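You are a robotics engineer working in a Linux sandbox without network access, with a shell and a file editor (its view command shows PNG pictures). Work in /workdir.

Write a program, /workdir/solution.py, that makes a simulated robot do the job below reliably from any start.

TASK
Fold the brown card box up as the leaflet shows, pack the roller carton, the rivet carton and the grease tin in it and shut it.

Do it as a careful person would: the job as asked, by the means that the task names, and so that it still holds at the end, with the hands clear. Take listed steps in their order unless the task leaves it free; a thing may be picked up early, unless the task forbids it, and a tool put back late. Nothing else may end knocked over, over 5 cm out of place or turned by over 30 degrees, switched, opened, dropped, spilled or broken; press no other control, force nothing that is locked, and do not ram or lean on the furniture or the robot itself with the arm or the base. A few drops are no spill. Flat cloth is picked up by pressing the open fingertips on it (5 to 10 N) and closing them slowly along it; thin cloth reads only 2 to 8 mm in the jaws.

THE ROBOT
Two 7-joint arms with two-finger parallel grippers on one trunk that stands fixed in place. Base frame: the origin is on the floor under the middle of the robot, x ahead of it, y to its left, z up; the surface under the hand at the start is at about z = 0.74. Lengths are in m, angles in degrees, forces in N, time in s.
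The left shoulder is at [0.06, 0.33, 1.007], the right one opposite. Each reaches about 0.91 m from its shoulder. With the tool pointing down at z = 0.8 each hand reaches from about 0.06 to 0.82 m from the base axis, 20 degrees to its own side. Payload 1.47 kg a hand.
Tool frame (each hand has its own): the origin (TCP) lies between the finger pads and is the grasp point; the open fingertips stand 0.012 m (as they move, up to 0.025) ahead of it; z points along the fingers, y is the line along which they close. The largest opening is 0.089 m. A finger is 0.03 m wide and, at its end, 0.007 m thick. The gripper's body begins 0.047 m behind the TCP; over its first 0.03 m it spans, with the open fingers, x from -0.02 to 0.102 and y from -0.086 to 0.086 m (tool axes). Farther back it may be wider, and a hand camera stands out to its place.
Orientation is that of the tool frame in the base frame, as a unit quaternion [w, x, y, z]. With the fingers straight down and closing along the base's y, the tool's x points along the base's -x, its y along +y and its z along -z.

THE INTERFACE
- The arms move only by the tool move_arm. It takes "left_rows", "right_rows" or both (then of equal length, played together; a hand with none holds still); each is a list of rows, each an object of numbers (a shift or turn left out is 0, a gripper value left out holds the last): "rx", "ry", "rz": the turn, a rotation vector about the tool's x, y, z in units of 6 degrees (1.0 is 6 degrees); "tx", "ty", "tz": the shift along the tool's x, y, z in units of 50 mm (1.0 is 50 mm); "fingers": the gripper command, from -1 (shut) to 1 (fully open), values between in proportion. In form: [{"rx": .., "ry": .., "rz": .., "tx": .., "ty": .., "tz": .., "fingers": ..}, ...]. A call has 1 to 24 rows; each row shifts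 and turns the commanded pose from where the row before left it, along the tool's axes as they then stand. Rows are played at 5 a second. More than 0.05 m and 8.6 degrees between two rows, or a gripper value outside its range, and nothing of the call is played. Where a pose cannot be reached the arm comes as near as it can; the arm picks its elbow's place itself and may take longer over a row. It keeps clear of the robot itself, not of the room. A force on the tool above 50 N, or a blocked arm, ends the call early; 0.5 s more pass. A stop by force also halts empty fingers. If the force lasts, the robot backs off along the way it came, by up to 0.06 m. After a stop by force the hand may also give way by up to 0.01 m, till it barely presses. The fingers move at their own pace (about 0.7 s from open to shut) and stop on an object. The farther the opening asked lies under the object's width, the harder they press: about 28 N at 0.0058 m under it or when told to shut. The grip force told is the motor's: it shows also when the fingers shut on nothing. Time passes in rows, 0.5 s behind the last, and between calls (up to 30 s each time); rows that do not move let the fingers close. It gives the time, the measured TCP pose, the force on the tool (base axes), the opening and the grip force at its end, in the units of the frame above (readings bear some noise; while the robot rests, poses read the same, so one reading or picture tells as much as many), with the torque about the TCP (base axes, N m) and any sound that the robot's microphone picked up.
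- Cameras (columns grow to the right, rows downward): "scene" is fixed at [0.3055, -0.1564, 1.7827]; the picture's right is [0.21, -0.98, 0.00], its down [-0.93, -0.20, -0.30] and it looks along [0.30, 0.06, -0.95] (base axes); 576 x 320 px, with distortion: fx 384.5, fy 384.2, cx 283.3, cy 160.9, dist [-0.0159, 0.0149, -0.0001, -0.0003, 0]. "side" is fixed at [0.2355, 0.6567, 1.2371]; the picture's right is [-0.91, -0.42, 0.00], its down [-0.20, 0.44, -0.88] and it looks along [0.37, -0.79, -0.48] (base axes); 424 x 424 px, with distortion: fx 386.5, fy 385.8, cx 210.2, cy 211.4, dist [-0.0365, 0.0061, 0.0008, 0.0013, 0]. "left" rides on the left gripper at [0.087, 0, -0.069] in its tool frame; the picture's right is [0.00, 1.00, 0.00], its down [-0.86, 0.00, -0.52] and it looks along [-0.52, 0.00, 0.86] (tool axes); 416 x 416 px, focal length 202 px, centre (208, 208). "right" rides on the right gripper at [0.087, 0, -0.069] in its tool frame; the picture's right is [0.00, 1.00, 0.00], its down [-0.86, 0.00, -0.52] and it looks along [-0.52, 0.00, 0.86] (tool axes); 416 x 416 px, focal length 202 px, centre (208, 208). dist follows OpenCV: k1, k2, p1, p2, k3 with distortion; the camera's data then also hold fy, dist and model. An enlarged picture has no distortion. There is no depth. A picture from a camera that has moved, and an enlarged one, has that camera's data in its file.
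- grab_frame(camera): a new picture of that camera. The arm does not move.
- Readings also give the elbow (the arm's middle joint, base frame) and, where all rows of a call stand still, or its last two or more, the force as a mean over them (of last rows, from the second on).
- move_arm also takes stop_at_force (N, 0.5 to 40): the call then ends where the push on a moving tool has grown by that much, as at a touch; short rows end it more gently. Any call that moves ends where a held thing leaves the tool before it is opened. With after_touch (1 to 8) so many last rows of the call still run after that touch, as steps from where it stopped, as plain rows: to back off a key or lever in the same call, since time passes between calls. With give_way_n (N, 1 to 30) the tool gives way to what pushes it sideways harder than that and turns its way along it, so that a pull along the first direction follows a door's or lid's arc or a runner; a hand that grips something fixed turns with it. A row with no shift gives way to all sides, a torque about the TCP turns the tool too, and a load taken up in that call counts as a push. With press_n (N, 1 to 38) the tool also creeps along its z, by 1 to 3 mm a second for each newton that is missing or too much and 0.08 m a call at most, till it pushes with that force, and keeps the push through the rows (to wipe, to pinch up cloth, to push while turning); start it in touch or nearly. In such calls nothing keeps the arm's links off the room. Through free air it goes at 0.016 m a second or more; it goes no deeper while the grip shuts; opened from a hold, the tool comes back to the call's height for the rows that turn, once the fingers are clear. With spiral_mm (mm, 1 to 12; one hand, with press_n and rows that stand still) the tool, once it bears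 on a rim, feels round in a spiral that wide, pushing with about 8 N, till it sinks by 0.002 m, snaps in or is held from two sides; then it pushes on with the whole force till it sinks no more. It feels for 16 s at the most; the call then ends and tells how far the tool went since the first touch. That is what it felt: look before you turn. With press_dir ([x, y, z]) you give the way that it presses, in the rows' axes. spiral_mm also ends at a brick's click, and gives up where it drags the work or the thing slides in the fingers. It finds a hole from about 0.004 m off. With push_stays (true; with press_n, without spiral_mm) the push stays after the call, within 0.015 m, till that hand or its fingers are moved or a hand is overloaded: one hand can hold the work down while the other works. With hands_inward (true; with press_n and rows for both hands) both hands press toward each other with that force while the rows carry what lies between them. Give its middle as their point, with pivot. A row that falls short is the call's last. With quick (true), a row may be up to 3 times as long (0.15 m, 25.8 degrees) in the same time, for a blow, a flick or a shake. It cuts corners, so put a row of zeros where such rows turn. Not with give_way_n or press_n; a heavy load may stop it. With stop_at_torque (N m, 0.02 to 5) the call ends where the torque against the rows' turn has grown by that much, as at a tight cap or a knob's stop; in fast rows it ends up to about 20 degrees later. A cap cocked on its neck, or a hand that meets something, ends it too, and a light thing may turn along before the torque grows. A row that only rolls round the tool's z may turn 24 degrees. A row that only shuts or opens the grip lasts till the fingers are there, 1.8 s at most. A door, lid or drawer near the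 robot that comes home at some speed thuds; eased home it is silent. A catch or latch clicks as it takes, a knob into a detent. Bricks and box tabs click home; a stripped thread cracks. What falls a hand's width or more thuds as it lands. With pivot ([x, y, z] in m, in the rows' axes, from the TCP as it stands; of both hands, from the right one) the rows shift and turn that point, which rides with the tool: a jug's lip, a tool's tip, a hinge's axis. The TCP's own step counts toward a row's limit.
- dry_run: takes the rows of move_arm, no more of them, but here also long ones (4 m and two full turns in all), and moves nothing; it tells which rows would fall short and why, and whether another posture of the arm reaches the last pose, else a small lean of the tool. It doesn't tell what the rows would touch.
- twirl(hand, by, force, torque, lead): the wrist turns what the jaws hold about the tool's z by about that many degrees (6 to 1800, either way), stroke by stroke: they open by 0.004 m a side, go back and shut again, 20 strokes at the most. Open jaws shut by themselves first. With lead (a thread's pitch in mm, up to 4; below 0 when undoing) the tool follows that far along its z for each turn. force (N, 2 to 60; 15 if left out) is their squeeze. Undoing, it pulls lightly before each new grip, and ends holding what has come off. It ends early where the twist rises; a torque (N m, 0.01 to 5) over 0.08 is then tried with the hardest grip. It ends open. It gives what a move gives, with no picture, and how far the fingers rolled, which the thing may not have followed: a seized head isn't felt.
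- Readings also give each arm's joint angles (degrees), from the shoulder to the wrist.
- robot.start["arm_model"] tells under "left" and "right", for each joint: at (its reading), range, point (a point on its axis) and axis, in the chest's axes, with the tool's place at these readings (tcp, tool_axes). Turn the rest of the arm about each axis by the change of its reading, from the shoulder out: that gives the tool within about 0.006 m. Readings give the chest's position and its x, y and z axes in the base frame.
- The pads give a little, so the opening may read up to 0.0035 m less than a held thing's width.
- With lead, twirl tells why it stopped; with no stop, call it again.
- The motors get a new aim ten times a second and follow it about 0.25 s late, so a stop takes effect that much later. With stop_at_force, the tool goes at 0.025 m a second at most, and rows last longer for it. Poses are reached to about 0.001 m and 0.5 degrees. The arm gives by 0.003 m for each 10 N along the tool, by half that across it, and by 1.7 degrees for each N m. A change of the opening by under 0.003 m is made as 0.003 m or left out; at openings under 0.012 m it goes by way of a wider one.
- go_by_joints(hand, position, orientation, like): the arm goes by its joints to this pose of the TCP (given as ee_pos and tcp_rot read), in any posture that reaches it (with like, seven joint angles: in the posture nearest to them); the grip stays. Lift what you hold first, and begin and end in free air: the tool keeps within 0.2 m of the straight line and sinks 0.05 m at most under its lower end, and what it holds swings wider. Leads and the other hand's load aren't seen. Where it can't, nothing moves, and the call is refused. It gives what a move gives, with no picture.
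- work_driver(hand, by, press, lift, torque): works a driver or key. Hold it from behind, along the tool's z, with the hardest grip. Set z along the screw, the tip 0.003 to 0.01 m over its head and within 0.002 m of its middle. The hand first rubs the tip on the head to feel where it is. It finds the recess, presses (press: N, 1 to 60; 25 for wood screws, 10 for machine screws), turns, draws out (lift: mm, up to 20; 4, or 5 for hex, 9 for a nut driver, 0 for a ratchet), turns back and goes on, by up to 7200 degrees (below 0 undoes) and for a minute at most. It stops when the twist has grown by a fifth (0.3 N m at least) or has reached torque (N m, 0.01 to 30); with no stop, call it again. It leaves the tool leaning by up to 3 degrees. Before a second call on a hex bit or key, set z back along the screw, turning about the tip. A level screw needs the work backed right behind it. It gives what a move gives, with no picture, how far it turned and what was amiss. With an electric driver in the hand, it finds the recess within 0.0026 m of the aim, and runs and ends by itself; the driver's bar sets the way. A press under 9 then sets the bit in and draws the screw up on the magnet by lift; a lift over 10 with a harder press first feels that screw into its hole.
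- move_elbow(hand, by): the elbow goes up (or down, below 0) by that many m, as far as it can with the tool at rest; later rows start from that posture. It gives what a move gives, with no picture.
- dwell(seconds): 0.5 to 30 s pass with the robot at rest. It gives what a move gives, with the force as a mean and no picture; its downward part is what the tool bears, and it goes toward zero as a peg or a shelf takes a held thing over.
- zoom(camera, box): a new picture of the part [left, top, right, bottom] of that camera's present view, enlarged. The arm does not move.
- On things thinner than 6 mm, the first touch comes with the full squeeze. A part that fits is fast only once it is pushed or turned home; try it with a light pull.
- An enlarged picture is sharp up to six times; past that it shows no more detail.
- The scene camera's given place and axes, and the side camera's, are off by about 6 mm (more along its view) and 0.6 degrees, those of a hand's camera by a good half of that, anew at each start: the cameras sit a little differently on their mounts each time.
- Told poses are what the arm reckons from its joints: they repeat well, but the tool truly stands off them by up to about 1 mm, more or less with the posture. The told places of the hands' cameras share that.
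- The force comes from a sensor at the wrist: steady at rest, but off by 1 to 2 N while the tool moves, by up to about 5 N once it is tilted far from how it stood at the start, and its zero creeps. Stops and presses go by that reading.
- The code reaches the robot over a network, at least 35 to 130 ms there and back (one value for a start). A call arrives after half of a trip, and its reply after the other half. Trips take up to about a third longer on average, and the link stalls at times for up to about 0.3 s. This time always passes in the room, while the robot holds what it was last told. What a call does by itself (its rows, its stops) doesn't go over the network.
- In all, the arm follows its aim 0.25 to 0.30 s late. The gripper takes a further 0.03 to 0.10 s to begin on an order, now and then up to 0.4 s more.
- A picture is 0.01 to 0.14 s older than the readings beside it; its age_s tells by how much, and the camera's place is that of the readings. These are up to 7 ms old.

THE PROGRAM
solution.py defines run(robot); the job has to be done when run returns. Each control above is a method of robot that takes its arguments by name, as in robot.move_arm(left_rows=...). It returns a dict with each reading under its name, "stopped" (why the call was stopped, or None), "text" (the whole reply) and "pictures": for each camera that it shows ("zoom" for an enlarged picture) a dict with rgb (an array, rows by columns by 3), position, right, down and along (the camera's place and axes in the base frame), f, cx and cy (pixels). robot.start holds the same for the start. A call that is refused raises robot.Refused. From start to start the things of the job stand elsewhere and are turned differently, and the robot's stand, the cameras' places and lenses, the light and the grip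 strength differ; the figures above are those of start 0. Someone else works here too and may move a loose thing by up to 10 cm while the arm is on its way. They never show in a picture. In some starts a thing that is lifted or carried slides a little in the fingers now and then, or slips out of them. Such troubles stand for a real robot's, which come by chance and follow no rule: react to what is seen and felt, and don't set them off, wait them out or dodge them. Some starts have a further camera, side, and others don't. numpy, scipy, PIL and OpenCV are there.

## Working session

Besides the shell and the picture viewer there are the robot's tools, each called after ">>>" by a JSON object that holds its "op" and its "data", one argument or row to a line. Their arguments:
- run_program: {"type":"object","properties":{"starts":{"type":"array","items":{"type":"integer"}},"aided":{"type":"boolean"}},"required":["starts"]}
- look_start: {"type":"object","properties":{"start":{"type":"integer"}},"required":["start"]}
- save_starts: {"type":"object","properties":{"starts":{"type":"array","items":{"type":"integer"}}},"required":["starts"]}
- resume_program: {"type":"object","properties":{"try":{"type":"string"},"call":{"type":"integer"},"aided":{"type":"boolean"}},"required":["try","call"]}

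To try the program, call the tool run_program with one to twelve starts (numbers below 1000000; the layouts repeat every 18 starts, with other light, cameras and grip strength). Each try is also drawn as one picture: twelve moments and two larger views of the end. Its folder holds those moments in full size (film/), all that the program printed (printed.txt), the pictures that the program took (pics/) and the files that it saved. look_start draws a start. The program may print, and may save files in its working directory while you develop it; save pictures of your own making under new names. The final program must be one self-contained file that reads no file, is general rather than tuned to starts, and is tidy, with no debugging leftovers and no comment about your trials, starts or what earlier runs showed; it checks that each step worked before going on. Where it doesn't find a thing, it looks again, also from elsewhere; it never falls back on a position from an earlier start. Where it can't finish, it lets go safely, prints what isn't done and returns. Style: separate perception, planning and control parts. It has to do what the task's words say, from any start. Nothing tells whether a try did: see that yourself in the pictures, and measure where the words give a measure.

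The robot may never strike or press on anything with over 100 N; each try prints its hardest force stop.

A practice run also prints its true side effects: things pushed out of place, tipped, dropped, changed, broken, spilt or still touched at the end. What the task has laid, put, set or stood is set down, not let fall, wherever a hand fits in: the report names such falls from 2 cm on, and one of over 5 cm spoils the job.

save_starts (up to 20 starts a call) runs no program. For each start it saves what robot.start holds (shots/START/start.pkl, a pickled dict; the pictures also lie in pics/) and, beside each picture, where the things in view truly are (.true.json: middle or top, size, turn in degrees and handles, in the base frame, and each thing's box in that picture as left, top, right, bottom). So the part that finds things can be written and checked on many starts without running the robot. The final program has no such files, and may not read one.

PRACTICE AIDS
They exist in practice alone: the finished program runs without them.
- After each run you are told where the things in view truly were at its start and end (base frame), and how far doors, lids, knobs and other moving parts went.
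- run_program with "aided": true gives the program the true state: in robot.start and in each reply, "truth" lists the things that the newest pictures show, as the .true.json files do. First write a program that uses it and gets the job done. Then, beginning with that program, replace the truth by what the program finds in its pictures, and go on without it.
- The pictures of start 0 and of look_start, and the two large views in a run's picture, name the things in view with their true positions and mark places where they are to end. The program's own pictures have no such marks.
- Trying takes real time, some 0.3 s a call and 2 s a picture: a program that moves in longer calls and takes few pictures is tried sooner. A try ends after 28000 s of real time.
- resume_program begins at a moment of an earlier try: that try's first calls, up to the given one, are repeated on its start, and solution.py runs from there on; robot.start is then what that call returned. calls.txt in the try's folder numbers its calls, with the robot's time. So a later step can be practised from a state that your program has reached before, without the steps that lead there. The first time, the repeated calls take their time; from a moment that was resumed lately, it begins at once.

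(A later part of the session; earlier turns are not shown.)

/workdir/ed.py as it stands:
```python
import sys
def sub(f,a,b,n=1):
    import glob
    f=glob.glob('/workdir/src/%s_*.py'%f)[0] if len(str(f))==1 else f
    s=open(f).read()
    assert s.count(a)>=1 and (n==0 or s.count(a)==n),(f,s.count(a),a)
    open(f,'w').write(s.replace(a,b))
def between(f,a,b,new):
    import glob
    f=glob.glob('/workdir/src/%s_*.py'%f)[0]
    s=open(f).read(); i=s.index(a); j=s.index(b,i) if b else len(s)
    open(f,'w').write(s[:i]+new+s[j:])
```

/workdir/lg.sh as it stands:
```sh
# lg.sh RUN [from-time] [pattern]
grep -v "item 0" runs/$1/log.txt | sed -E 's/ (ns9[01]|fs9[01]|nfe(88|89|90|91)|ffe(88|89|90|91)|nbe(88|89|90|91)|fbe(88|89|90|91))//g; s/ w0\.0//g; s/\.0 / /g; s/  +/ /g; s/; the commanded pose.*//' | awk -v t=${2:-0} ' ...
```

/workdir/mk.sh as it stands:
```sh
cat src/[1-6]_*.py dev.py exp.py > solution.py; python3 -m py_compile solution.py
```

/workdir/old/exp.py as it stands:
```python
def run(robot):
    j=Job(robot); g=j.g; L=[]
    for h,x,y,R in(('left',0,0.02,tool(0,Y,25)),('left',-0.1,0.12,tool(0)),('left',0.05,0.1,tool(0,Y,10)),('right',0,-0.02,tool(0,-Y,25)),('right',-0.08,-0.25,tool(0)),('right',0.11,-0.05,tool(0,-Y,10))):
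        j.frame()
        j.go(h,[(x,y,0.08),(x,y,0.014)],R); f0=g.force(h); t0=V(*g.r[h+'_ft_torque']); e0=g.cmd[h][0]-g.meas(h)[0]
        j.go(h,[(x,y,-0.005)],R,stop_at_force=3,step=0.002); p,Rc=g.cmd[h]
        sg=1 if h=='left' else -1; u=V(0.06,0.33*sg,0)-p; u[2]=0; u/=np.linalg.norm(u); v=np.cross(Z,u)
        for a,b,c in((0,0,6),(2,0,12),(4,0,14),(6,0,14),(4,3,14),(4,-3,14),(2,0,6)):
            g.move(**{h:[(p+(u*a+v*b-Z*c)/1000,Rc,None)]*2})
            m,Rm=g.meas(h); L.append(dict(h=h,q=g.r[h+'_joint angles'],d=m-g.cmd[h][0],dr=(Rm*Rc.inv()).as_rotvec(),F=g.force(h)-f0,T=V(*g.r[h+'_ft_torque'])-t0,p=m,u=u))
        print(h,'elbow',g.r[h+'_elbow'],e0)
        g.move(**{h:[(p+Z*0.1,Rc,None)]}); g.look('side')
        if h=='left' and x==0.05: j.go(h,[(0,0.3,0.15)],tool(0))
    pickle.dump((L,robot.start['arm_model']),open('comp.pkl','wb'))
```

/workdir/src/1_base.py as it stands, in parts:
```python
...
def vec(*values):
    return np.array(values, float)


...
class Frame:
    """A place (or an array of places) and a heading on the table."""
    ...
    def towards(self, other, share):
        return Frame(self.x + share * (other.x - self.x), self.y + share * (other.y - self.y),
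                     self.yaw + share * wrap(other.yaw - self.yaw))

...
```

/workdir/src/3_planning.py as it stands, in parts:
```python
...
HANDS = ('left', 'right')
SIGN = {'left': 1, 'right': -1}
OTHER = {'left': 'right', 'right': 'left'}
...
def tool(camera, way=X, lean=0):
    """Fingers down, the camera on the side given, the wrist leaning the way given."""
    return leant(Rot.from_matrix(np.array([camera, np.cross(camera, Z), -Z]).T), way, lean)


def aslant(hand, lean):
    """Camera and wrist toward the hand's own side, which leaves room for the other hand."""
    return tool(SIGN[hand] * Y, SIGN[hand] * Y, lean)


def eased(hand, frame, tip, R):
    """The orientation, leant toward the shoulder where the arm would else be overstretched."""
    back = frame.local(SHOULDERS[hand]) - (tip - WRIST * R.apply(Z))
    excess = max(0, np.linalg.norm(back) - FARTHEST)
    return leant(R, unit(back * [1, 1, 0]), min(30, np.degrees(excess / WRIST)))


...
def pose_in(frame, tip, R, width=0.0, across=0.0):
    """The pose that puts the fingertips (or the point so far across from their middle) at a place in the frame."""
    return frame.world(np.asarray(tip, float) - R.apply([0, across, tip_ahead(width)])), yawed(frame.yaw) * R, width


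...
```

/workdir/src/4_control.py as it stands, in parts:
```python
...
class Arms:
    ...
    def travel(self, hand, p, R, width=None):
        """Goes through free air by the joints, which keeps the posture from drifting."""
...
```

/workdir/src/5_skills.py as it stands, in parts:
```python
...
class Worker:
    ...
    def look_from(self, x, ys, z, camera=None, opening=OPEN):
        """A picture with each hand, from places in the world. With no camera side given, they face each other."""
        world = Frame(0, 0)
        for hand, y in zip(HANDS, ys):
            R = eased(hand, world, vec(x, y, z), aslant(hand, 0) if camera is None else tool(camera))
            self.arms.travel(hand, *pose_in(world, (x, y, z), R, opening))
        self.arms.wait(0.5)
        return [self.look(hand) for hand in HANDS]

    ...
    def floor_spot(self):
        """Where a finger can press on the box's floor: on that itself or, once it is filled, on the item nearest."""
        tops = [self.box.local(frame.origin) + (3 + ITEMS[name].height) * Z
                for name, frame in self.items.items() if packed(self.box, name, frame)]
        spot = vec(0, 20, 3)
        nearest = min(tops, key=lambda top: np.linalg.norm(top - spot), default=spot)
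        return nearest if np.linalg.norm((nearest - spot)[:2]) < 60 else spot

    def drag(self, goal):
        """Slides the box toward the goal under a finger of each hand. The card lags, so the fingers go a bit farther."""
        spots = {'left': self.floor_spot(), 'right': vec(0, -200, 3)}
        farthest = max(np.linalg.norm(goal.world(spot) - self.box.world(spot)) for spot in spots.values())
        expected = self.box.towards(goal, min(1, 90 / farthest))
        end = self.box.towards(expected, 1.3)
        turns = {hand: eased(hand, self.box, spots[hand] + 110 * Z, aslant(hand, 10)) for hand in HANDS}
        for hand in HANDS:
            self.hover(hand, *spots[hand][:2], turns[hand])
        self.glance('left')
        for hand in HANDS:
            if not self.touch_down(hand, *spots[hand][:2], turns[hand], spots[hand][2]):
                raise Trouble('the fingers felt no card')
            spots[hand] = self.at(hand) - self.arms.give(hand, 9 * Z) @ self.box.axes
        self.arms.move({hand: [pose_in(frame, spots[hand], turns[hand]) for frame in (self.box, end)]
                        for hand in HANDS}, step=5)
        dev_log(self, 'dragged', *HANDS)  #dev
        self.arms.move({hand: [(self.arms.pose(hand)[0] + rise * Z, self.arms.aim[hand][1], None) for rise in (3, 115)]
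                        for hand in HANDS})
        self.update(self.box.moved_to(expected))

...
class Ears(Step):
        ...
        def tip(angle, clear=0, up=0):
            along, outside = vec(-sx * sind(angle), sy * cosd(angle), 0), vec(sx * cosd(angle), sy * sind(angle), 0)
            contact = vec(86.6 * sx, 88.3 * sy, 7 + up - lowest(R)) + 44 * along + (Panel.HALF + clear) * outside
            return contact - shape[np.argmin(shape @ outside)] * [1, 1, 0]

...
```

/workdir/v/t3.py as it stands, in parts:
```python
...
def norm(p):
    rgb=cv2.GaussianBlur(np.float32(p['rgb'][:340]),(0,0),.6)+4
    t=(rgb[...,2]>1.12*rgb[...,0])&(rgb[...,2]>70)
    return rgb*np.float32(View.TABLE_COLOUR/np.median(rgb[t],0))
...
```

>>> {"op": "run_program", "data": {
  "starts": [19,20,21,22,41,24],
  "aided": true
}}

```text
start 19: the program ran to its end; ended at 899 s after 475 calls; force stops 0; side effects: none; picture: runs/050_start19/film.png
truly, at the start (base frame, m): brown card box middle [0.563, -0.026, 0.741], turned 170.0 degrees; roller carton middle [0.571, 0.241, 0.75], turned -168.0 degrees; brown card box inside top [0.563, -0.028, 0.743], turned 170.0 degrees; rivet carton middle [0.468, 0.246, 0.748], turned -22.0 degrees; grease tin middle [0.745, -0.481, 0.748], turned 49.0 degrees; brown card box right back ear middle [0.431, -0.122, 0.741], turned to 0.0 degrees (shut 90.0, open 0.0); brown card box right lid wing middle [0.419, -0.239, 0.741], turned to 0.0 degrees (shut 90.0, open 0.0); brown card box back wall middle [0.542, -0.143, 0.741], turned to -0.0 degrees (shut 90.0, open 0.0); brown card box lid middle [0.521, -0.254, 0.741], turned to 0.0 degrees (shut 90.0, open 0.0); brown card box right front ear middle [0.473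, 0.11, 0.741], turned to -0.0 degrees (shut 90.0, open 0.0); brown card box right side middle [0.452, -0.006, 0.741], turned to -0.0 degrees (shut 90.0, open 0.0); brown card box wall top middle [0.59, 0.119, 0.741], turned to -0.0 degrees (shut 90.0, open 0.0); brown card box inner wall middle [0.595, 0.148, 0.741], turned to -0.0 degrees (shut 90.0, open 0.0); brown card box front wall middle [0.584, 0.09, 0.741], turned to -0.0 degrees (shut 90.0, open 0.0); brown card box lid flap middle [0.502, -0.36, 0.741], turned to 0.0 degrees (shut 90.0, open 0.0); brown card box left lid wing middle [0.622, -0.276, 0.741], turned to 0.0 degrees (shut 90.0, open 0.0)
truly, at the end (base frame, m): brown card box middle [0.544, -0.037, 0.741], turned 179.0 degrees; roller carton middle [0.544, -0.081, 0.753], turned 179.0 degrees; brown card box inside top [0.544, -0.038, 0.743], turned 179.0 degrees; rivet carton middle [0.51, -0.003, 0.751], turned -1.0 degrees; grease tin middle [0.586, -0.01, 0.751], turned 33.0 degrees; brown card box wall top middle [0.546, 0.052, 0.795], turned to 84.4 degrees (shut 90.0, open 0.0); brown card box left side middle [0.631, -0.038, 0.768], turned to 89.0 degrees (shut 90.0, open 0.0); brown card box left front ear middle [0.603, 0.051, 0.769], turned to 89.6 degrees (shut 90.0, open 0.0); brown card box inner wall middle [0.546, 0.048, 0.769], turned to 94.8 degrees (shut 90.0, open 0.0); brown card box front wall middle [0.546, 0.055, 0.768], turned to 89.5 degrees (shut 90.0, open 0.0); brown card box right front ear middle [0.489, 0.053, 0.768], turned to 89.6 degrees (shut 90.0, open 0.0); brown card box left back ear middle [0.6, -0.126, 0.769], turned to 88.9 degrees (shut 90.0, open 0.0); brown card box right side middle [0.458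, -0.035, 0.768], turned to 89.7 degrees (shut 90.0, open 0.0); brown card box right back ear middle [0.485, -0.124, 0.768], turned to 89.7 degrees (shut 90.0, open 0.0); brown card box back wall middle [0.542, -0.155, 0.741], turned to 0.0 degrees (shut 90.0, open 0.0); leaflet middle [0.834, -0.125, 0.887], turned -90.0 degrees
truly, parts that move: brown card box right back ear turns from 90 (shut) to 0 (open) degrees: 0 at the start, -32.9 to 152.7 on the way, 89.7 at the end; brown card box right lid wing turns from 90 (shut) to 0 (open) degrees: 0 at the start, -4.2 to 164.5 on the way, 98.7 at the end; brown card box back wall turns from 90 (shut) to 0 (open) degrees: -0 at the start, -0.1 to 0.3 on the way, 0 at the end; brown card box lid turns from 90 (shut) to 0 (open) degrees: 0 at the start, -0.2 to 0.1 on the way, -0 at the end; brown card box right front ear turns from 90 (shut) to 0 (open) degrees: -0 at the start, -33 to 151.5 on the way, 89.6 at the end; brown card box right side turns from 90 (shut) to 0 (open) degrees: -0 at the start, -0.8 to 148 on the way, 89.7 at the end; brown card box wall top turns from 90 (shut) to 0 (open) degrees: -0 at the start, -0 to 152.3 on the way, 84.4 at the end; brown card box inner wall turns from 90 (shut) to 0 (open) degrees: -0 at the start, -0.8 to 106.3 on the way, 94.8 at the end
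Stopped: the left hand cannot get there (it found no way there; nothing moved). Not done: pack the grease tin, crease the back wall, shut the lid.

start 20: the program ran to its end; ended at 1824 s after 1104 calls; force stops 0; side effects: none; picture: runs/050_start20/film.png
truly, at the start (base frame, m): brown card box middle [0.586, -0.012, 0.741], turned 162.0 degrees; roller carton middle [0.554, 0.317, 0.75], turned -94.0 degrees; brown card box inside top [0.586, -0.014, 0.743], turned 162.0 degrees; rivet carton middle [0.711, 0.253, 0.748], turned -131.0 degrees; grease tin middle [0.554, -0.423, 0.748], turned 154.0 degrees; brown card box right front ear middle [0.514, 0.134, 0.741], turned to -0.0 degrees (shut 90.0, open 0.0); brown card box right side middle [0.479, 0.022, 0.741], turned to 0.0 degrees (shut 90.0, open 0.0); brown card box right lid wing middle [0.417, -0.204, 0.741], turned to 0.0 degrees (shut 90.0, open 0.0); brown card box wall top middle [0.631, 0.129, 0.741], turned to -0.0 degrees (shut 90.0, open 0.0); brown card box front wall middle [0.622, 0.101, 0.741], turned to -0.0 degrees (shut 90.0, open 0.0); brown card box inner wall middle [0.64, 0.157, 0.741], turned to -0.0 degrees (shut 90.0, open 0.0); brown card box lid middle [0.516, -0.232, 0.741], turned to 0.0 degrees (shut 90.0, open 0.0); brown card box right back ear middle [0.443, -0.09, 0.741], turned to 0.0 degrees (shut 90.0, open 0.0); brown card box lid flap middle [0.483, -0.336, 0.741], turned to 0.0 degrees (shut 90.0, open 0.0); brown card box back wall middle [0.55, -0.125, 0.741], turned to -0.0 degrees (shut 90.0, open 0.0); brown card box left lid wing middle [0.613, -0.267, 0.741], turned to 0.0 degrees (shut 90.0, open 0.0)
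truly, at the end (base frame, m): brown card box middle [0.53, -0.003, 0.741], turned 176.0 degrees; roller carton middle [0.527, -0.049, 0.753], turned 175.0 degrees; brown card box inside top [0.53, -0.004, 0.743], turned 176.0 degrees; rivet carton middle [0.496, 0.031, 0.751], turned 175.0 degrees; grease tin middle [0.574, 0.023, 0.751], turned 180.0 degrees; brown card box wall top middle [0.537, 0.086, 0.795], turned to 86.3 degrees (shut 90.0, open 0.0); brown card box lid flap middle [0.536, 0.077, 0.777], turned to 88.7 degrees (shut 90.0, open 0.0); brown card box front wall middle [0.537, 0.089, 0.768], turned to 89.5 degrees (shut 90.0, open 0.0); brown card box inner wall middle [0.536, 0.082, 0.769], turned to 92.9 degrees (shut 90.0, open 0.0); brown card box lid middle [0.529, -0.01, 0.797], turned to 90.8 degrees (shut 90.0, open 0.0); brown card box right front ear middle [0.479, 0.09, 0.768], turned to 89.6 degrees (shut 90.0, open 0.0); brown card box left front ear middle [0.594, 0.081, 0.768], turned to 89.6 degrees (shut 90.0, open 0.0); brown card box right lid wing middle [0.451, 0.0, 0.777], turned to 99.7 degrees (shut 90.0, open 0.0); brown card box left lid wing middle [0.608, -0.012, 0.776], turned to 99.2 degrees (shut 90.0, open 0.0); brown card box right side middle [0.443, 0.004, 0.768], turned to 89.6 degrees (shut 90.0, open 0.0); brown card box back wall middle [0.523, -0.095, 0.768], turned to 87.5 degrees (shut 90.0, open 0.0)
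truly, parts that move: brown card box right front ear turns from 90 (shut) to 0 (open) degrees: -0 at the start, -27.9 to 155.1 on the way, 89.6 at the end; brown card box right side turns from 90 (shut) to 0 (open) degrees: 0 at the start, -0.1 to 146.9 on the way, 89.6 at the end; brown card box right lid wing turns from 90 (shut) to 0 (open) degrees: 0 at the start, -2.6 to 166.2 on the way, 99.7 at the end; brown card box wall top turns from 90 (shut) to 0 (open) degrees: -0 at the start, -0 to 152.5 on the way, 86.3 at the end; brown card box front wall turns from 90 (shut) to 0 (open) degrees: -0 at the start, -0.1 to 89.9 on the way, 89.5 at the end; brown card box inner wall turns from 90 (shut) to 0 (open) degrees: -0 at the start, -1.1 to 108.3 on the way, 92.9 at the end; brown card box lid turns from 90 (shut) to 0 (open) degrees: 0 at the start, -0.7 to 91 on the way, 90.8 at the end; brown card box right back ear turns from 90 (shut) to 0 (open) degrees: 0 at the start, -27.9 to 152.5 on the way, 90 at the end
fold the far side: the box will not slide to where it can be worked on
fold the far side: the box will not slide to where it can be worked on
fold the far side: the box will not slide to where it can be worked on
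The box is folded, packed and shut.

start 21: the program ran to its end; ended at 1081 s after 584 calls; force stops 0; side effects: none; picture: runs/050_start21/film.png
truly, at the start (base frame, m): brown card box middle [0.653, 0.03, 0.741], turned 164.0 degrees; roller carton middle [0.587, 0.374, 0.75], turned -108.0 degrees; brown card box inside top [0.653, 0.028, 0.743], turned 164.0 degrees; rivet carton middle [0.758, 0.27, 0.748], turned 171.0 degrees; grease tin middle [0.597, -0.39, 0.748], turned 170.0 degrees; brown card box right lid wing middle [0.49, -0.168, 0.741], turned to 0.0 degrees (shut 90.0, open 0.0); brown card box lid middle [0.59, -0.193, 0.741], turned to 0.0 degrees (shut 90.0, open 0.0); brown card box right back ear middle [0.512, -0.053, 0.741], turned to 0.0 degrees (shut 90.0, open 0.0); brown card box back wall middle [0.621, -0.084, 0.741], turned to -0.0 degrees (shut 90.0, open 0.0); brown card box lid flap middle [0.561, -0.297, 0.741], turned to 0.0 degrees (shut 90.0, open 0.0); brown card box left lid wing middle [0.688, -0.224, 0.741], turned to 0.0 degrees (shut 90.0, open 0.0); brown card box left back ear middle [0.73, -0.114, 0.741], turned to 0.0 degrees (shut 90.0, open 0.0); brown card box right side middle [0.544, 0.061, 0.741], turned to 0.0 degrees (shut 90.0, open 0.0); brown card box right front ear middle [0.577, 0.174, 0.741], turned to -0.0 degrees (shut 90.0, open 0.0); brown card box left side middle [0.762, -0.001, 0.741], turned to 0.0 degrees (shut 90.0, open 0.0); leaflet middle [0.884, -0.025, 0.887], turned -90.0 degrees
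truly, at the end (base frame, m): brown card box middle [0.597, 0.003, 0.741], turned 180.0 degrees; roller carton middle [0.597, -0.044, 0.753], turned 180.0 degrees; brown card box inside top [0.597, 0.001, 0.743], turned 180.0 degrees; rivet carton middle [0.561, 0.034, 0.751], turned 179.0 degrees; grease tin middle [0.638, 0.031, 0.751], turned 95.0 degrees; brown card box wall top middle [0.597, 0.092, 0.795], turned to 84.9 degrees (shut 90.0, open 0.0); brown card box lid flap middle [0.597, 0.083, 0.775], turned to 88.0 degrees (shut 90.0, open 0.0); brown card box front wall middle [0.597, 0.095, 0.768], turned to 89.5 degrees (shut 90.0, open 0.0); brown card box inner wall middle [0.597, 0.088, 0.769], turned to 94.3 degrees (shut 90.0, open 0.0); brown card box lid middle [0.597, -0.004, 0.796], turned to 91.7 degrees (shut 90.0, open 0.0); brown card box right front ear middle [0.54, 0.092, 0.768], turned to 89.6 degrees (shut 90.0, open 0.0); brown card box left front ear middle [0.655, 0.091, 0.768], turned to 89.6 degrees (shut 90.0, open 0.0); brown card box right lid wing middle [0.518, 0.0, 0.775], turned to 99.0 degrees (shut 90.0, open 0.0); brown card box left lid wing middle [0.675, -0.001, 0.775], turned to 99.7 degrees (shut 90.0, open 0.0); brown card box back wall middle [0.596, -0.09, 0.768], turned to 87.6 degrees (shut 90.0, open 0.0); brown card box right side middle [0.51, 0.004, 0.768], turned to 90.0 degrees (shut 90.0, open 0.0)
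truly, parts that move: brown card box right lid wing turns from 90 (shut) to 0 (open) degrees: 0 at the start, -4.8 to 165.1 on the way, 99 at the end; brown card box lid turns from 90 (shut) to 0 (open) degrees: 0 at the start, -0.7 to 91.7 on the way, 91.7 at the end; brown card box right back ear turns from 90 (shut) to 0 (open) degrees: 0 at the start, -41.4 to 152.8 on the way, 89.2 at the end; brown card box back wall turns from 90 (shut) to 0 (open) degrees: -0 at the start, -0.1 to 87.6 on the way, 87.6 at the end; brown card box lid flap turns from 90 (shut) to 0 (open) degrees: 0 at the start, 0 to 132 on the way, 88 at the end; brown card box left lid wing turns from 90 (shut) to 0 (open) degrees: 0 at the start, 0 to 166.4 on the way, 99.7 at the end; brown card box left back ear turns from 90 (shut) to 0 (open) degrees: 0 at the start, -27.9 to 153.1 on the way, 89.3 at the end; brown card box right side turns from 90 (shut) to 0 (open) degrees: 0 at the start, -3.5 to 150 on the way, 90 at the end
pack the roller carton: it slipped out of the fingers
The box is folded, packed and shut.

start 22: the program ran to its end; ended at 955 s after 527 calls; force stops 0; side effects: none; picture: runs/050_start22/film.png
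truly, at the start (base frame, m): brown card box middle [0.616, 0.008, 0.741], turned 167.0 degrees; roller carton middle [0.711, 0.331, 0.75], turned -157.0 degrees; brown card box inside top [0.615, 0.006, 0.743], turned 167.0 degrees; rivet carton middle [0.557, 0.284, 0.748], turned 154.0 degrees; grease tin middle [0.635, -0.375, 0.748], turned 122.0 degrees; brown card box right lid wing middle [0.464, -0.199, 0.741], turned to 0.0 degrees (shut 90.0, open 0.0); brown card box right back ear middle [0.48, -0.082, 0.741], turned to 0.0 degrees (shut 90.0, open 0.0); brown card box lid middle [0.565, -0.218, 0.741], turned to 0.0 degrees (shut 90.0, open 0.0); brown card box back wall middle [0.59, -0.108, 0.741], turned to -0.0 degrees (shut 90.0, open 0.0); brown card box right side middle [0.505, 0.032, 0.741], turned to -0.0 degrees (shut 90.0, open 0.0); brown card box right front ear middle [0.531, 0.147, 0.741], turned to -0.0 degrees (shut 90.0, open 0.0); brown card box lid flap middle [0.541, -0.324, 0.741], turned to 0.0 degrees (shut 90.0, open 0.0); brown card box left lid wing middle [0.665, -0.244, 0.741], turned to 0.0 degrees (shut 90.0, open 0.0); brown card box left back ear middle [0.7, -0.132, 0.741], turned to 0.0 degrees (shut 90.0, open 0.0); brown card box wall top middle [0.648, 0.152, 0.741], turned to -0.0 degrees (shut 90.0, open 0.0); brown card box front wall middle [0.642, 0.123, 0.741], turned to -0.0 degrees (shut 90.0, open 0.0)
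truly, at the end (base frame, m): brown card box middle [0.594, 0.042, 0.741], turned 179.0 degrees; roller carton middle [0.593, -0.002, 0.753], turned 178.0 degrees; brown card box inside top [0.594, 0.041, 0.743], turned 179.0 degrees; rivet carton middle [0.557, 0.075, 0.751], turned 179.0 degrees; grease tin middle [0.637, 0.069, 0.751], turned 77.0 degrees; brown card box wall top middle [0.595, 0.131, 0.795], turned to 85.1 degrees (shut 90.0, open 0.0); brown card box lid flap middle [0.595, 0.122, 0.777], turned to 88.5 degrees (shut 90.0, open 0.0); brown card box front wall middle [0.595, 0.134, 0.768], turned to 89.5 degrees (shut 90.0, open 0.0); brown card box inner wall middle [0.595, 0.127, 0.769], turned to 94.1 degrees (shut 90.0, open 0.0); brown card box lid middle [0.594, 0.035, 0.797], turned to 91.1 degrees (shut 90.0, open 0.0); brown card box right front ear middle [0.538, 0.131, 0.768], turned to 89.6 degrees (shut 90.0, open 0.0); brown card box left front ear middle [0.653, 0.13, 0.768], turned to 89.6 degrees (shut 90.0, open 0.0); brown card box right lid wing middle [0.515, 0.04, 0.776], turned to 98.4 degrees (shut 90.0, open 0.0); brown card box left lid wing middle [0.673, 0.038, 0.776], turned to 99.6 degrees (shut 90.0, open 0.0); brown card box right side middle [0.507, 0.043, 0.768], turned to 89.4 degrees (shut 90.0, open 0.0); brown card box back wall middle [0.593, -0.05, 0.768], turned to 87.6 degrees (shut 90.0, open 0.0)
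truly, parts that move: brown card box right lid wing turns from 90 (shut) to 0 (open) degrees: 0 at the start, -4.5 to 164.1 on the way, 98.4 at the end; brown card box right back ear turns from 90 (shut) to 0 (open) degrees: 0 at the start, -30 to 152.7 on the way, 90 at the end; brown card box lid turns from 90 (shut) to 0 (open) degrees: 0 at the start, -0.7 to 91.2 on the way, 91.1 at the end; brown card box back wall turns from 90 (shut) to 0 (open) degrees: -0 at the start, -0.1 to 90.5 on the way, 87.6 at the end; brown card box right side turns from 90 (shut) to 0 (open) degrees: -0 at the start, -3.7 to 147.4 on the way, 89.4 at the end; brown card box right front ear turns from 90 (shut) to 0 (open) degrees: -0 at the start, -30 to 153.3 on the way, 89.6 at the end; brown card box lid flap turns from 90 (shut) to 0 (open) degrees: 0 at the start, 0 to 131.6 on the way, 88.5 at the end; brown card box left lid wing turns from 90 (shut) to 0 (open) degrees: 0 at the start, 0 to 166.1 on the way, 99.6 at the end
The box is folded, packed and shut.

start 41: the program ran to its end; ended at 899 s after 483 calls; force stops 0; side effects: none; picture: runs/050_start41/film.png
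truly, at the start (base frame, m): brown card box middle [0.597, 0.117, 0.741], turned -174.0 degrees; roller carton middle [0.753, 0.33, 0.75], turned -77.0 degrees; brown card box inside top [0.598, 0.116, 0.743], turned -174.0 degrees; rivet carton middle [0.657, 0.366, 0.748], turned -15.0 degrees; grease tin middle [0.74, -0.352, 0.748], turned -153.0 degrees; brown card box inner wall middle [0.579, 0.294, 0.741], turned to -0.0 degrees (shut 90.0, open 0.0); brown card box wall top middle [0.582, 0.265, 0.741], turned to -0.0 degrees (shut 90.0, open 0.0); brown card box right lid wing middle [0.52, -0.127, 0.741], turned to 0.0 degrees (shut 90.0, open 0.0); brown card box front wall middle [0.585, 0.235, 0.741], turned to -0.0 degrees (shut 90.0, open 0.0); brown card box right back ear middle [0.498, -0.012, 0.741], turned to 0.0 degrees (shut 90.0, open 0.0); brown card box right front ear middle [0.473, 0.222, 0.741], turned to -0.0 degrees (shut 90.0, open 0.0); brown card box left front ear middle [0.697, 0.246, 0.741], turned to -0.0 degrees (shut 90.0, open 0.0); brown card box lid middle [0.622, -0.113, 0.741], turned to 0.0 degrees (shut 90.0, open 0.0); brown card box back wall middle [0.61, 0.0, 0.741], turned to -0.0 degrees (shut 90.0, open 0.0); brown card box lid flap middle [0.634, -0.22, 0.741], turned to 0.0 degrees (shut 90.0, open 0.0); brown card box right side middle [0.485, 0.105, 0.741], turned to 0.0 degrees (shut 90.0, open 0.0)
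truly, at the end (base frame, m): brown card box middle [0.587, 0.075, 0.741], turned -179.0 degrees; roller carton middle [0.589, 0.03, 0.753], turned 1.0 degrees; brown card box inside top [0.587, 0.074, 0.743], turned -179.0 degrees; rivet carton middle [0.552, 0.106, 0.751], turned 1.0 degrees; grease tin middle [0.629, 0.105, 0.751], turned -152.0 degrees; brown card box wall top middle [0.586, 0.164, 0.795], turned to 84.4 degrees (shut 90.0, open 0.0); brown card box left side middle [0.674, 0.077, 0.768], turned to 89.6 degrees (shut 90.0, open 0.0); brown card box left front ear middle [0.644, 0.165, 0.768], turned to 89.6 degrees (shut 90.0, open 0.0); brown card box inner wall middle [0.586, 0.16, 0.769], turned to 94.8 degrees (shut 90.0, open 0.0); brown card box front wall middle [0.586, 0.167, 0.768], turned to 89.5 degrees (shut 90.0, open 0.0); brown card box right front ear middle [0.529, 0.163, 0.768], turned to 89.6 degrees (shut 90.0, open 0.0); brown card box left back ear middle [0.646, -0.013, 0.768], turned to 88.6 degrees (shut 90.0, open 0.0); brown card box right side middle [0.501, 0.074, 0.768], turned to 89.1 degrees (shut 90.0, open 0.0); brown card box right back ear middle [0.531, -0.015, 0.768], turned to 87.5 degrees (shut 90.0, open 0.0); brown card box back wall middle [0.589, -0.043, 0.741], turned to 0.0 degrees (shut 90.0, open 0.0); leaflet middle [0.834, -0.025, 0.887], turned -90.0 degrees
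truly, parts that move: brown card box inner wall turns from 90 (shut) to 0 (open) degrees: -0 at the start, -1 to 106 on the way, 94.8 at the end; brown card box wall top turns from 90 (shut) to 0 (open) degrees: -0 at the start, -0 to 153.4 on the way, 84.4 at the end; brown card box right lid wing turns from 90 (shut) to 0 (open) degrees: 0 at the start, 0 to 164.2 on the way, 97.4 at the end; brown card box front wall turns from 90 (shut) to 0 (open) degrees: -0 at the start, -0.1 to 89.8 on the way, 89.5 at the end; brown card box right back ear turns from 90 (shut) to 0 (open) degrees: 0 at the start, -28.2 to 153 on the way, 87.5 at the end; brown card box right front ear turns from 90 (shut) to 0 (open) degrees: -0 at the start, -28.2 to 154.1 on the way, 89.6 at the end; brown card box left front ear turns from 90 (shut) to 0 (open) degrees: -0 at the start, -33.3 to 151.2 on the way, 89.6 at the end; brown card box lid turns from 90 (shut) to 0 (open) degrees: 0 at the start, -0.2 to 0.1 on the way, -0 at the end
Stopped: the left hand cannot get there (it found no way there; nothing moved). Not done: pack the grease tin, crease the back wall, shut the lid.

start 24: the program ran to its end; ended at 983 s after 524 calls; force stops 0; side effects: none; picture: runs/050_start24/film.png
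truly, at the start (base frame, m): brown card box middle [0.522, 0.143, 0.741], turned 160.0 degrees; roller carton middle [0.455, 0.441, 0.75], turned -111.0 degrees; brown card box inside top [0.522, 0.141, 0.743], turned 160.0 degrees; rivet carton middle [0.564, 0.414, 0.748], turned -178.0 degrees; grease tin middle [0.668, -0.229, 0.748], turned -26.0 degrees; brown card box lid middle [0.444, -0.075, 0.741], turned to 0.0 degrees (shut 90.0, open 0.0); brown card box left lid wing middle [0.539, -0.113, 0.741], turned to 0.0 degrees (shut 90.0, open 0.0); brown card box back wall middle [0.482, 0.032, 0.741], turned to -0.0 degrees (shut 90.0, open 0.0); brown card box right lid wing middle [0.346, -0.043, 0.741], turned to 0.0 degrees (shut 90.0, open 0.0); brown card box lid flap middle [0.407, -0.177, 0.741], turned to 0.0 degrees (shut 90.0, open 0.0); brown card box left back ear middle [0.589, -0.006, 0.741], turned to 0.0 degrees (shut 90.0, open 0.0); brown card box right back ear middle [0.376, 0.071, 0.741], turned to 0.0 degrees (shut 90.0, open 0.0); brown card box right front ear middle [0.456, 0.292, 0.741], turned to -0.0 degrees (shut 90.0, open 0.0); brown card box inner wall middle [0.582, 0.31, 0.741], turned to -0.0 degrees (shut 90.0, open 0.0); brown card box wall top middle [0.572, 0.282, 0.741], turned to -0.0 degrees (shut 90.0, open 0.0); brown card box front wall middle [0.562, 0.254, 0.741], turned to -0.0 degrees (shut 90.0, open 0.0)
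truly, at the end (base frame, m): brown card box middle [0.486, 0.115, 0.741], turned 179.0 degrees; roller carton middle [0.484, 0.07, 0.753], turned 179.0 degrees; brown card box inside top [0.486, 0.113, 0.743], turned 179.0 degrees; rivet carton middle [0.448, 0.148, 0.751], turned 179.0 degrees; grease tin middle [0.528, 0.141, 0.751], turned -27.0 degrees; brown card box wall top middle [0.487, 0.203, 0.795], turned to 83.4 degrees (shut 90.0, open 0.0); brown card box lid flap middle [0.487, 0.195, 0.776], turned to 88.4 degrees (shut 90.0, open 0.0); brown card box front wall middle [0.487, 0.206, 0.768], turned to 89.5 degrees (shut 90.0, open 0.0); brown card box inner wall middle [0.487, 0.199, 0.769], turned to 95.7 degrees (shut 90.0, open 0.0); brown card box lid middle [0.485, 0.107, 0.796], turned to 91.2 degrees (shut 90.0, open 0.0); brown card box right front ear middle [0.43, 0.204, 0.768], turned to 89.6 degrees (shut 90.0, open 0.0); brown card box left front ear middle [0.545, 0.202, 0.768], turned to 89.6 degrees (shut 90.0, open 0.0); brown card box right lid wing middle [0.407, 0.113, 0.776], turned to 98.7 degrees (shut 90.0, open 0.0); brown card box left lid wing middle [0.564, 0.11, 0.776], turned to 99.7 degrees (shut 90.0, open 0.0); brown card box right side middle [0.399, 0.116, 0.768], turned to 90.2 degrees (shut 90.0, open 0.0); brown card box back wall middle [0.484, 0.022, 0.768], turned to 87.6 degrees (shut 90.0, open 0.0)
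truly, parts that move: brown card box lid turns from 90 (shut) to 0 (open) degrees: 0 at the start, -0.7 to 91.3 on the way, 91.2 at the end; brown card box left lid wing turns from 90 (shut) to 0 (open) degrees: 0 at the start, 0 to 166.3 on the way, 99.7 at the end; brown card box back wall turns from 90 (shut) to 0 (open) degrees: -0 at the start, -0.1 to 87.6 on the way, 87.6 at the end; brown card box right lid wing turns from 90 (shut) to 0 (open) degrees: 0 at the start, -0.3 to 164.7 on the way, 98.7 at the end; brown card box lid flap turns from 90 (shut) to 0 (open) degrees: 0 at the start, 0 to 130.8 on the way, 88.4 at the end; brown card box left back ear turns from 90 (shut) to 0 (open) degrees: 0 at the start, -27.9 to 152.3 on the way, 89.1 at the end; brown card box right back ear turns from 90 (shut) to 0 (open) degrees: 0 at the start, -44.3 to 151.7 on the way, 89.3 at the end; brown card box right front ear turns from 90 (shut) to 0 (open) degrees: -0 at the start, -44.3 to 154.3 on the way, 89.6 at the end
The box is folded, packed and shut.
```

```bash
cd /workdir; for r in 19 41; do sh lg.sh 050_start$r 860 | tail -6; tail -5 runs/050_start$r/joints.txt | sed -E 's/\. / /g; s/  +/ /g; s/\.\]/]/g'; done; sh lg.sh 050_start20 0 "place|dragged|table" | head -14
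```

```text
865.5 WATCH 14 544.8 -36.4 y-1.1 fw88 wt84 iw96 flap79 nw99 fwg100 [321. 1.] E 0.8 0.6 y-0.1 
865.5 ==== pack the grease tin
place 22 None None []
grip grease tin right [15. 50. 14.4]
880.7 grip r [ 208.7 -440.2 6.5] F[ 0.1 0.1 -0.8] w49.9 T 544 -37 y-1 fs89 fw90 wt84 iw95 flap78 nw99 fwg100
896.4 down r [40.4 27.8 9.3] F[0.5 0. 0. ] w49.9 T 544 -37 y-1 fs89 fw90 wt84 iw95
 890.7 l [ 20 6 -5 109 1 65 104] p[546 201 972] r [30 31 3 98 -8 44 39] p[583 -10 835] [0.228, -0.228, 1.23]
 893.1 l [ 20 6 -5 109 1 65 104] p[546 201 972] r [31 35 2 99 -9 39 40] p[583 -10 793] [0.2412, -0.2201, 1.216]
 896.4 l [ 20 6 -5 109 1 65 104] p[546 201 972] r [ 31 38 2 100 -10 37 40] p[582 -10 772] [0.2479, -0.215, 1.207]
 897.5 l [ 20 6 -5 109 1 65 104] p[546 201 972] r [ 31 38 2 100 -10 37 40] p[582 -10 772] [0.2479, -0.215, 1.207]
 898.9 l [ 20 6 -5 109 1 65 104] p[546 201 972] r [30 27 3 96 -8 50 38] p[582 -10 881] [0.2149, -0.2359, 1.2428]
866.5 WATCH 15 587.1 74.5 y0.8 nfe92 ffe92 fw89 wt84 iw96 flap78 nw98 fwg99 [326. 1.] E 0.1 -0.5 y-0.2 nfe+2
866.5 ==== pack the grease tin
place 21 None None []
grip grease tin right [ 0. 50. 15.8]
881.1 grip r [ 148. -427.8 6.5] F[0.2 0.3 0. ] w49.1 T 587 75 y1 ns89 fw90 wt84 iw95 flap77 nw97 fwg99
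896.2 down r [42.6 29.6 9.2] F[-0.1 0.5 0.1] w49.1 T 587 75 y1 ns89 fw90 wt84 iw95
 890.5 l [ 9 11 -8 103 2 66 91] p[587 314 972] r [38 54 2 60 -8 60 42] p[627 105 835] [0.2699, -0.165, 1.1389]
 893.0 l [ 9 11 -8 103 2 66 91] p[587 314 972] r [38 56 2 62 -8 55 42] p[626 104 792] [0.2749, -0.1611, 1.126]
 896.2 l [ 9 11 -8 103 2 66 91] p[587 314 972] r [38 58 2 62 -8 53 42] p[626 105 772] [0.2779, -0.1591, 1.1159]
 897.2 l [ 9 11 -8 103 2 66 91] p[587 314 972] r [38 58 2 62 -8 53 42] p[626 104 772] [0.2779, -0.1591, 1.1159]
 899.3 l [ 9 11 -8 103 2 66 91] p[587 314 972] r [38 51 2 57 -7 66 41] p[627 104 881] [0.2651, -0.1679, 1.15]
table 419.88346178883467 -494.7129905138495 349.2870094861505 761.8834617888347
place -21 [525.9 3.3] [26, 24, 20, 8, 56, 56, 56, 43, 10, 42, 6, 6, 6, 18, 18] []
 54.9 dragged l [-84.4 13.5 5.7] F[3.7 0.5 7.1] r [ -2.6 -193.5 5.5] F[-1.7 -2.6 9.7] T 577 -3 y-14 
place -12 [525.9 3.3] [26, 24, 20, 8, 56, 56, 56, 43, 10, 42, 6, 6, 6, 18, 18] []
 82.4 dragged l [-66.9 11.3 5.6] F[4.1 0.9 8. ] r [ -3.9 -200.8 5.6] F[-2.6 -0.2 9.1] T 576 -2 y-14 
place -12 [525.9 3.3] [26, 24, 20, 8, 56, 56, 56, 43, 10, 42, 6, 6, 6, 18, 18] []
109.8 dragged l [-65.7 9.7 5.6] F[4.1 0.6 7.9] r [ -3.8 -200.9 5.4] F[-2.5 -0.2 10.3] T 575 -2 y-13 
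place -11 [525.9 3.3] [26, 24, 20, 8, 56, 56, 56, 43, 10, 42, 6, 6, 6, 18, 18] []
137.7 dragged l [-64.9 11.4 5.6] F[4.1 0.9 7.4] r [ -3.6 -200.6 5.6] F[-2.2 -0.3 9.3] T 574 -2 y-13 
place -11 [525.9 3.3] [26, 24, 20, 8, 56, 56, 56, 43, 10, 42, 6, 6, 6, 18, 18] []
164.6 dragged l [-64.8 11.6 5.4] F[3.9 1. 7.4] r [ -3.9 -200.8 5.3] F[-2.8 -0.1 9.6] T 574 -2 y-13 
place -10 [525.9 3.3] [26, 24, 20, 8, 56, 56, 56, 43, 10, 42, 6, 6, 6, 18, 18] []
192.1 dragged l [-63.9 12.3 5.4] F[4. 0.6 7.6] r [ -3.8 -200.7 5.4] F[-2.9 -0.6 9.6] T 574 -2 y-13 
place -10 [525.9 3.3] [26, 24, 20, 8, 56, 56, 56, 43, 10, 42, 6, 6, 6, 18, 18] []
```

```bash
cd /workdir; cat > v/drags.py <<'E'
import re,glob,sys,numpy as np
num=lambda s:[float(x) for x in re.findall(r'-?\d+\.?\d*',s)]
for f in sorted(sum([glob.glob('runs/%s*/log.txt'%r) for r in sys.argv[1:]],[])):
    L=open(f).read().split('\n'); n=0
    for i,l in enumerate(L):
        if ' dragged' not in l: continue
        n+=1
        if n>3 and 'start20' in f and n<23: continue
        m=re.findall(r'\[([^\]]*)\]',l); pl,fl,pr,fr=[np.array(num(x)) for x in m[:4]]
        W=[x for x in L[:i] if 'WATCH' in x]; nx=[x for x in L[i:] if 'WATCH' in x][0]
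        if not W: continue
        a=num(W[-1].split('WATCH')[1])[1:4]; b=num(nx.split('WATCH')[1])[1:4]
        g=num([x for x in L[:i] if x.startswith('place')][-1].split('[')[1].split(']')[0])
        print(f[5:16],'want %4.0f %4.0f %3.0f got %4.0f %4.0f %3.0f  mu %.2f %.2f N %.0f %.0f'%(g[0]-a[0],g[1]-a[1],-a[2],b[0]-a[0],b[1]-a[1],b[2]-a[2],np.hypot(*fl[:2])/fl[2],np.hypot(*fr[:2])/fr[2],fl[2],fr[2]))
E
python3 v/drags.py 044 047 050
```

```text
044_start0/ want  -64   40  -4 got  -54   35  -3  mu 0.44 0.37 N 8 10
047_start11 want -104  120  -3 got  -46   57  -1  mu 0.38 0.48 N 8 8
047_start11 want  -63   57  -2 got  -51   51  -1  mu 0.34 0.44 N 9 6
047_start13 want  -48   88   5 got  -31   77   3  mu 0.35 0.37 N 8 9
047_start13 want  -22   29   2 got  -18   29   1  mu 0.23 0.62 N 8 8
047_start13 want   56   -8   1 got   58   -9   2  mu 0.39 0.37 N 12 13
047_start15 want  -64    2   8 got  -48    3   4  mu 0.27 0.40 N 11 8
047_start15 want   69    9  24 got   39    7  14  mu 0.36 0.47 N 10 14
047_start15 want   30    2  10 got   28    2   8  mu 0.30 0.54 N 11 11
047_start15 want   19   -0   3 got   10    0   3  mu 0.34 0.50 N 9 10
050_start19 want  -56  -10  11 got  -40  -12   6  mu 0.26 0.53 N 9 6
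050_start19 want   18    1   4 got   19    0   3  mu 0.30 0.48 N 11 12
050_start20 want  -50    4  14 got   -0    0   0  mu 0.52 0.29 N 8 9
050_start20 want  -49    4  13 got   -1    0   0  mu 0.52 0.24 N 8 10
050_start20 want  -39    4  11 got   -1    0   0  mu 0.54 0.34 N 7 10
050_start20 want  -38    3  10 got   -1    0   0  mu 0.54 0.20 N 7 9
050_start20 want  -37    3  10 got   -1    0   0  mu 0.52 0.19 N 7 9
050_start20 want  -36    3  10 got   -0    0   0  mu 0.38 0.39 N 8 10
050_start20 want  -36    3  10 got   -1    0   0  mu 0.63 0.36 N 7 10
050_start20 want  -35    3  10 got    0   -0   0  mu 0.52 0.39 N 8 10
050_start20 want  -35    3  10 got   -0    0   0  mu 0.55 0.40 N 8 10
050_start20 want  -35    3  10 got   -0   -0   0  mu 0.50 0.22 N 6 9
050_start20 want  -34    3  10 got   -2    0   0  mu 0.57 0.27 N 7 10
050_start20 want  -44    2  10 got  -20    1   3  mu 0.52 0.18 N 6 7
050_start20 want  -27    2   6 got  -10    1   1  mu 0.48 0.31 N 8 7
050_start21 want  -56   10  10 got  -40   10   5  mu 0.46 0.36 N 8 8
050_start21 want   43    5   5 got   48    5   4  mu 0.28 0.48 N 11 12
050_start21 want   -1  -23   0 got    2  -24   0  mu 0.35 0.47 N 10 8
050_start22 want   34   39   6 got   40   40   5  mu 0.29 0.48 N 9 11
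050_start24 want  -13   12   5 got   -7   11   3  mu 0.37 0.47 N 8 11
050_start41 want  -28  -28  -2 got  -25  -29  -2  mu 0.35 0.52 N 8 9
050_start41 want   51   53  -1 got   55   54  -1  mu 0.36 0.42 N 10 12
```

```bash
cd /workdir; cat > v/dragm.py <<'E'
import numpy as np
from scipy.optimize import minimize
P=[(86,-92,92),(87,92,145),(83,151,202),(85,-145,-92),(82,-317,-145),(72,-363,-317)]
def sup(y,N):
    w,a,b=[p for p in P if p[1]<=y<=p[2]][0]; t=(y-a)/(b-a)
    return [(sx*w,yy,N*k/2) for sx in (1,-1) for yy,k in ((a,1-t),(b,t))]
def eff(yl,yr,Nl,Nr,d,mf=.52,mt=.38):
    S=np.array(sup(yl,Nl)+sup(yr,Nr)); f=lambda q,x,y:np.array([q[0]-q[2]*y/57.3,q[1]+q[2]*x/57.3])
    def soft(v): return np.sqrt((v**2).sum(0)+ (0.15*np.linalg.norm(d[:2])+1)**2)
    def D(q): return mt*(S[:,2]*soft(f(q,S[:,0],S[:,1]))).sum()+mf*sum(N*soft(f(q-d,0,y)) for y,N in ((yl,Nl),(yr,Nr)))
    return (minimize(D,d*.5,method='Nelder-Mead').x).round().astype(int).tolist()
for d in [(-50,4,14),(-56,-10,11),(69,9,24),(0,0,10),(-64,40,-4),(-30,0,-8)]:
    d=np.array(d,float)*1.3
    print((d/1.3).round(),[eff(*c,d) for c in [(20,-200,8,9),(60,-280,8,9),(80,-300,8,9),(175,-280,8,9),(175,-340,8,9),(120,-280,8,9)]])
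E
python3 v/dragm.py
```

```text
[-50.   4.  14.] [[-20, 3, 5], [-42, 4, 12], [-51, 4, 14], [-54, 4, 15], [-59, 4, 16], [-49, 4, 14]]
[-56. -10.  11.] [[-45, -10, 7], [-52, -10, 10], [-56, -11, 11], [-60, -11, 11], [-63, -11, 12], [-57, -11, 11]]
[69.  9. 24.] [[81, 10, 24], [81, 11, 28], [81, 11, 28], [82, 11, 28], [84, 11, 28], [81, 11, 28]]
[ 0.  0. 10.] [[-2, 0, 1], [0, 0, 12], [0, 0, 13], [0, 0, 13], [0, 0, 13], [0, 0, 13]]
[-64.  40.  -4.] [[-71, 44, -4], [-70, 44, -5], [-70, 44, -5], [-70, 44, -5], [-70, 44, -5], [-70, 44, -5]]
[-30.   0.  -8.] [[-35, 0, -8], [-34, 0, -9], [-34, 0, -9], [-34, 0, -9], [-35, 0, -9], [-34, 0, -9]]
```

```bash
cd /workdir; cat > v/e2.py <<'E'
import sys; sys.path.insert(0,'.')
from ed import *
sub(5,"""        world = Frame(0, 0)
        for hand, y in zip(HANDS, ys):
            R = eased(hand, world, vec(x, y, z), aslant(hand, 0) if camera is None else tool(camera))
            self.arms.travel(hand, *pose_in(world, (x, y, z), R, opening))
""","""        world, tips = Frame(0, 0), {hand: vec(x, y, z) for hand, y in zip(HANDS, ys)}
        for hand in sorted(HANDS, key=lambda hand: SIGN[hand] * (self.arms.tip(hand) - tips[OTHER[hand]])[1]):
            R = eased(hand, world, tips[hand], aslant(hand, 0) if camera is None else tool(camera))
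            self.arms.travel(hand, *pose_in(world, tips[hand], R, opening))
""")
sub(5,"spot = vec(0, 20, 3)","spot = vec(0, 75 if self.box.folds['front wall'] < 10 else 20, 3)")
sub(5,"'right': vec(0, -200, 3)}","'right': vec(0, -278, 3)}")
sub(5,"end = self.box.towards(expected, 1.3)","end = self.box.towards(expected, 1.25)")
sub(5,"min(1, 90 / farthest)","min(1, 110 / farthest)")
E
python3 v/e2.py; sh mk.sh; sh lg.sh 050_start21 0 "slipped|left the|grip r|grip l|down" | head -12; for r in 19 20 21 22 41 24; do grep -c "pinch" runs/050_start$r/log.txt; done; sh lg.sh 050_start22 830
```

```text
475.5 grip l [ -0.9 143.3 29.7] F[-0.3 1.6 0. ] w2.8 T 547 29 y-5 ns89 fs88 wt94
 >> 531.8 stopped in row 8 (left hand): the held thing left the tool
grip roller carton left [72. 50. 87.3]
811.1 grip l [ -9.9 345.6 4.9] F[ 0.1 -0.4 0.2] w50.8 T 594 28 y0 fw90 wt84 iw95 flap78 nw99 fwg100
 >> 816 stopped in row 23 (left hand): the held thing left the tool
TROUBLE it slipped out of the fingers
grip roller carton left [32. 50. 3.1]
867.1 grip l [ -3.7 168.5 3.8] F[ 0.4 -0.2 0.4] w50 T 596 4 y0 fw90 wt84 iw95 flap78 nw99 fwg100
878 down l [ -0.5 -45.3 7. ] F[-0.1 -0. -1. ] w50 T 596 4 y0 fw90 wt84 iw95
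grip rivet carton left [-10. 40. 20.7]
900.6 grip l [161.5 267. 5.5] F[0.2 0. 0.1] w39.9 T 596 4 y0 fw90 wt84 iw95 flap78 nw99 fwg100
913.2 down l [-35.1 31.7 8.6] F[ 0.3 -0.2 0.1] w39.9 T 596 4 y0 fw90 wt84 iw95 flap78
2
3
3
3
2
2
831.2 down r [42.1 28. 7. ] F[ 0. -0.3 0.3] w49.6 T 594 42 y-1 ns89 fw90 wt84 iw95
840.4 WATCH 15 593.9 42.7 y-0.8 fw88 wt85 iw96 flap79 nw99 fwg100 [348. 0.] E -0.1 0.7 y0.2 fbe+2
840.4 ==== crease the back wall
place 39 None None []
 touch left True z 20.8 want 20.0
856.8 hold l [-36.8 32.4 25.4] F[-0.2 -0.2 8.5] T 594 42 y-1 ns89 fw90 wt84 iw95 flap78 fwg100
863 grip r [ 0.1 -321.3 19.2] F[-0.1 -0.1 3.4] w2.8 T 594 42 y-1 ns89 fw90 wt84 iw95 flap78 nw98 fwg100
868.5 swung r [ -0.4 -211.2 200.7] F[0.7 0.7 1.2] w3.1 T 594 42 y-1 ns89 fw90 wt84 iw95 lid11 flap67 nw98 fwg100
887.8 WATCH 16 593.7 43.1 y-0.8 fw88 wt85 iw96 bw16 flap79 nw99 fwg100 [252. 0.] E -0.3 0.1 y0.2 fbe+2 flap+3
887.8 ==== shut the lid
place 39 None None []
 touch left True z 20.8 want 20.0
899.7 hold l [-36.1 31.4 25.4] F[ 0.2 -0.2 8.6] T 594 43 y-1 ns89 fw90 wt84 iw95 flap76
909.8 lid112 l [-36.2 31.4 25.4] F[ 0.3 -0.2 8.5] r [ -0.1 -52.3 183.9] F[ 0.5 -0.7 0.8] T 594 43 y-1 ns89 fw90 wt84 iw95 lid22 flap76 nw98 fwg100
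923.1 lid159 l [ -0.2 107. 38.8] F[ 0.1 -0.1 0.1] r [ 0. 0.9 94. ] F[ 0.2 -0.4 1. ] T 594 42 y-1 ns89 fw90 wt85 iw94 lid69 flap76 nw98 fwg100
928.6 lid169 l [-0.4 90.8 64.1] F[-0.3 2.2 0. ] r [ 0.7 30.6 81.1] F[ 0.5 -1.9 2.7] T 594 42 y-1 ns89 fw90 wt85 iw94 lid78 flap108 nw98 fwg100
933.8 lid181 l [ -0.7 182.8 113.8] F[ 0.1 -0.2 0.2] r [-0.2 33.3 56.9] F[ 0.2 -0.2 1.4] T 594 42 y-1 ns89 fw90 wt85 iw94 lid91 flap89 nw98 fwg100
954.7 WATCH 17 593.5 43 y-0.8 fw90 wt85 iw96 bw87 lid92 flap88 nw99 fwg100 [255. 0.] E -0.5 1 y0.2 fbe+2
```

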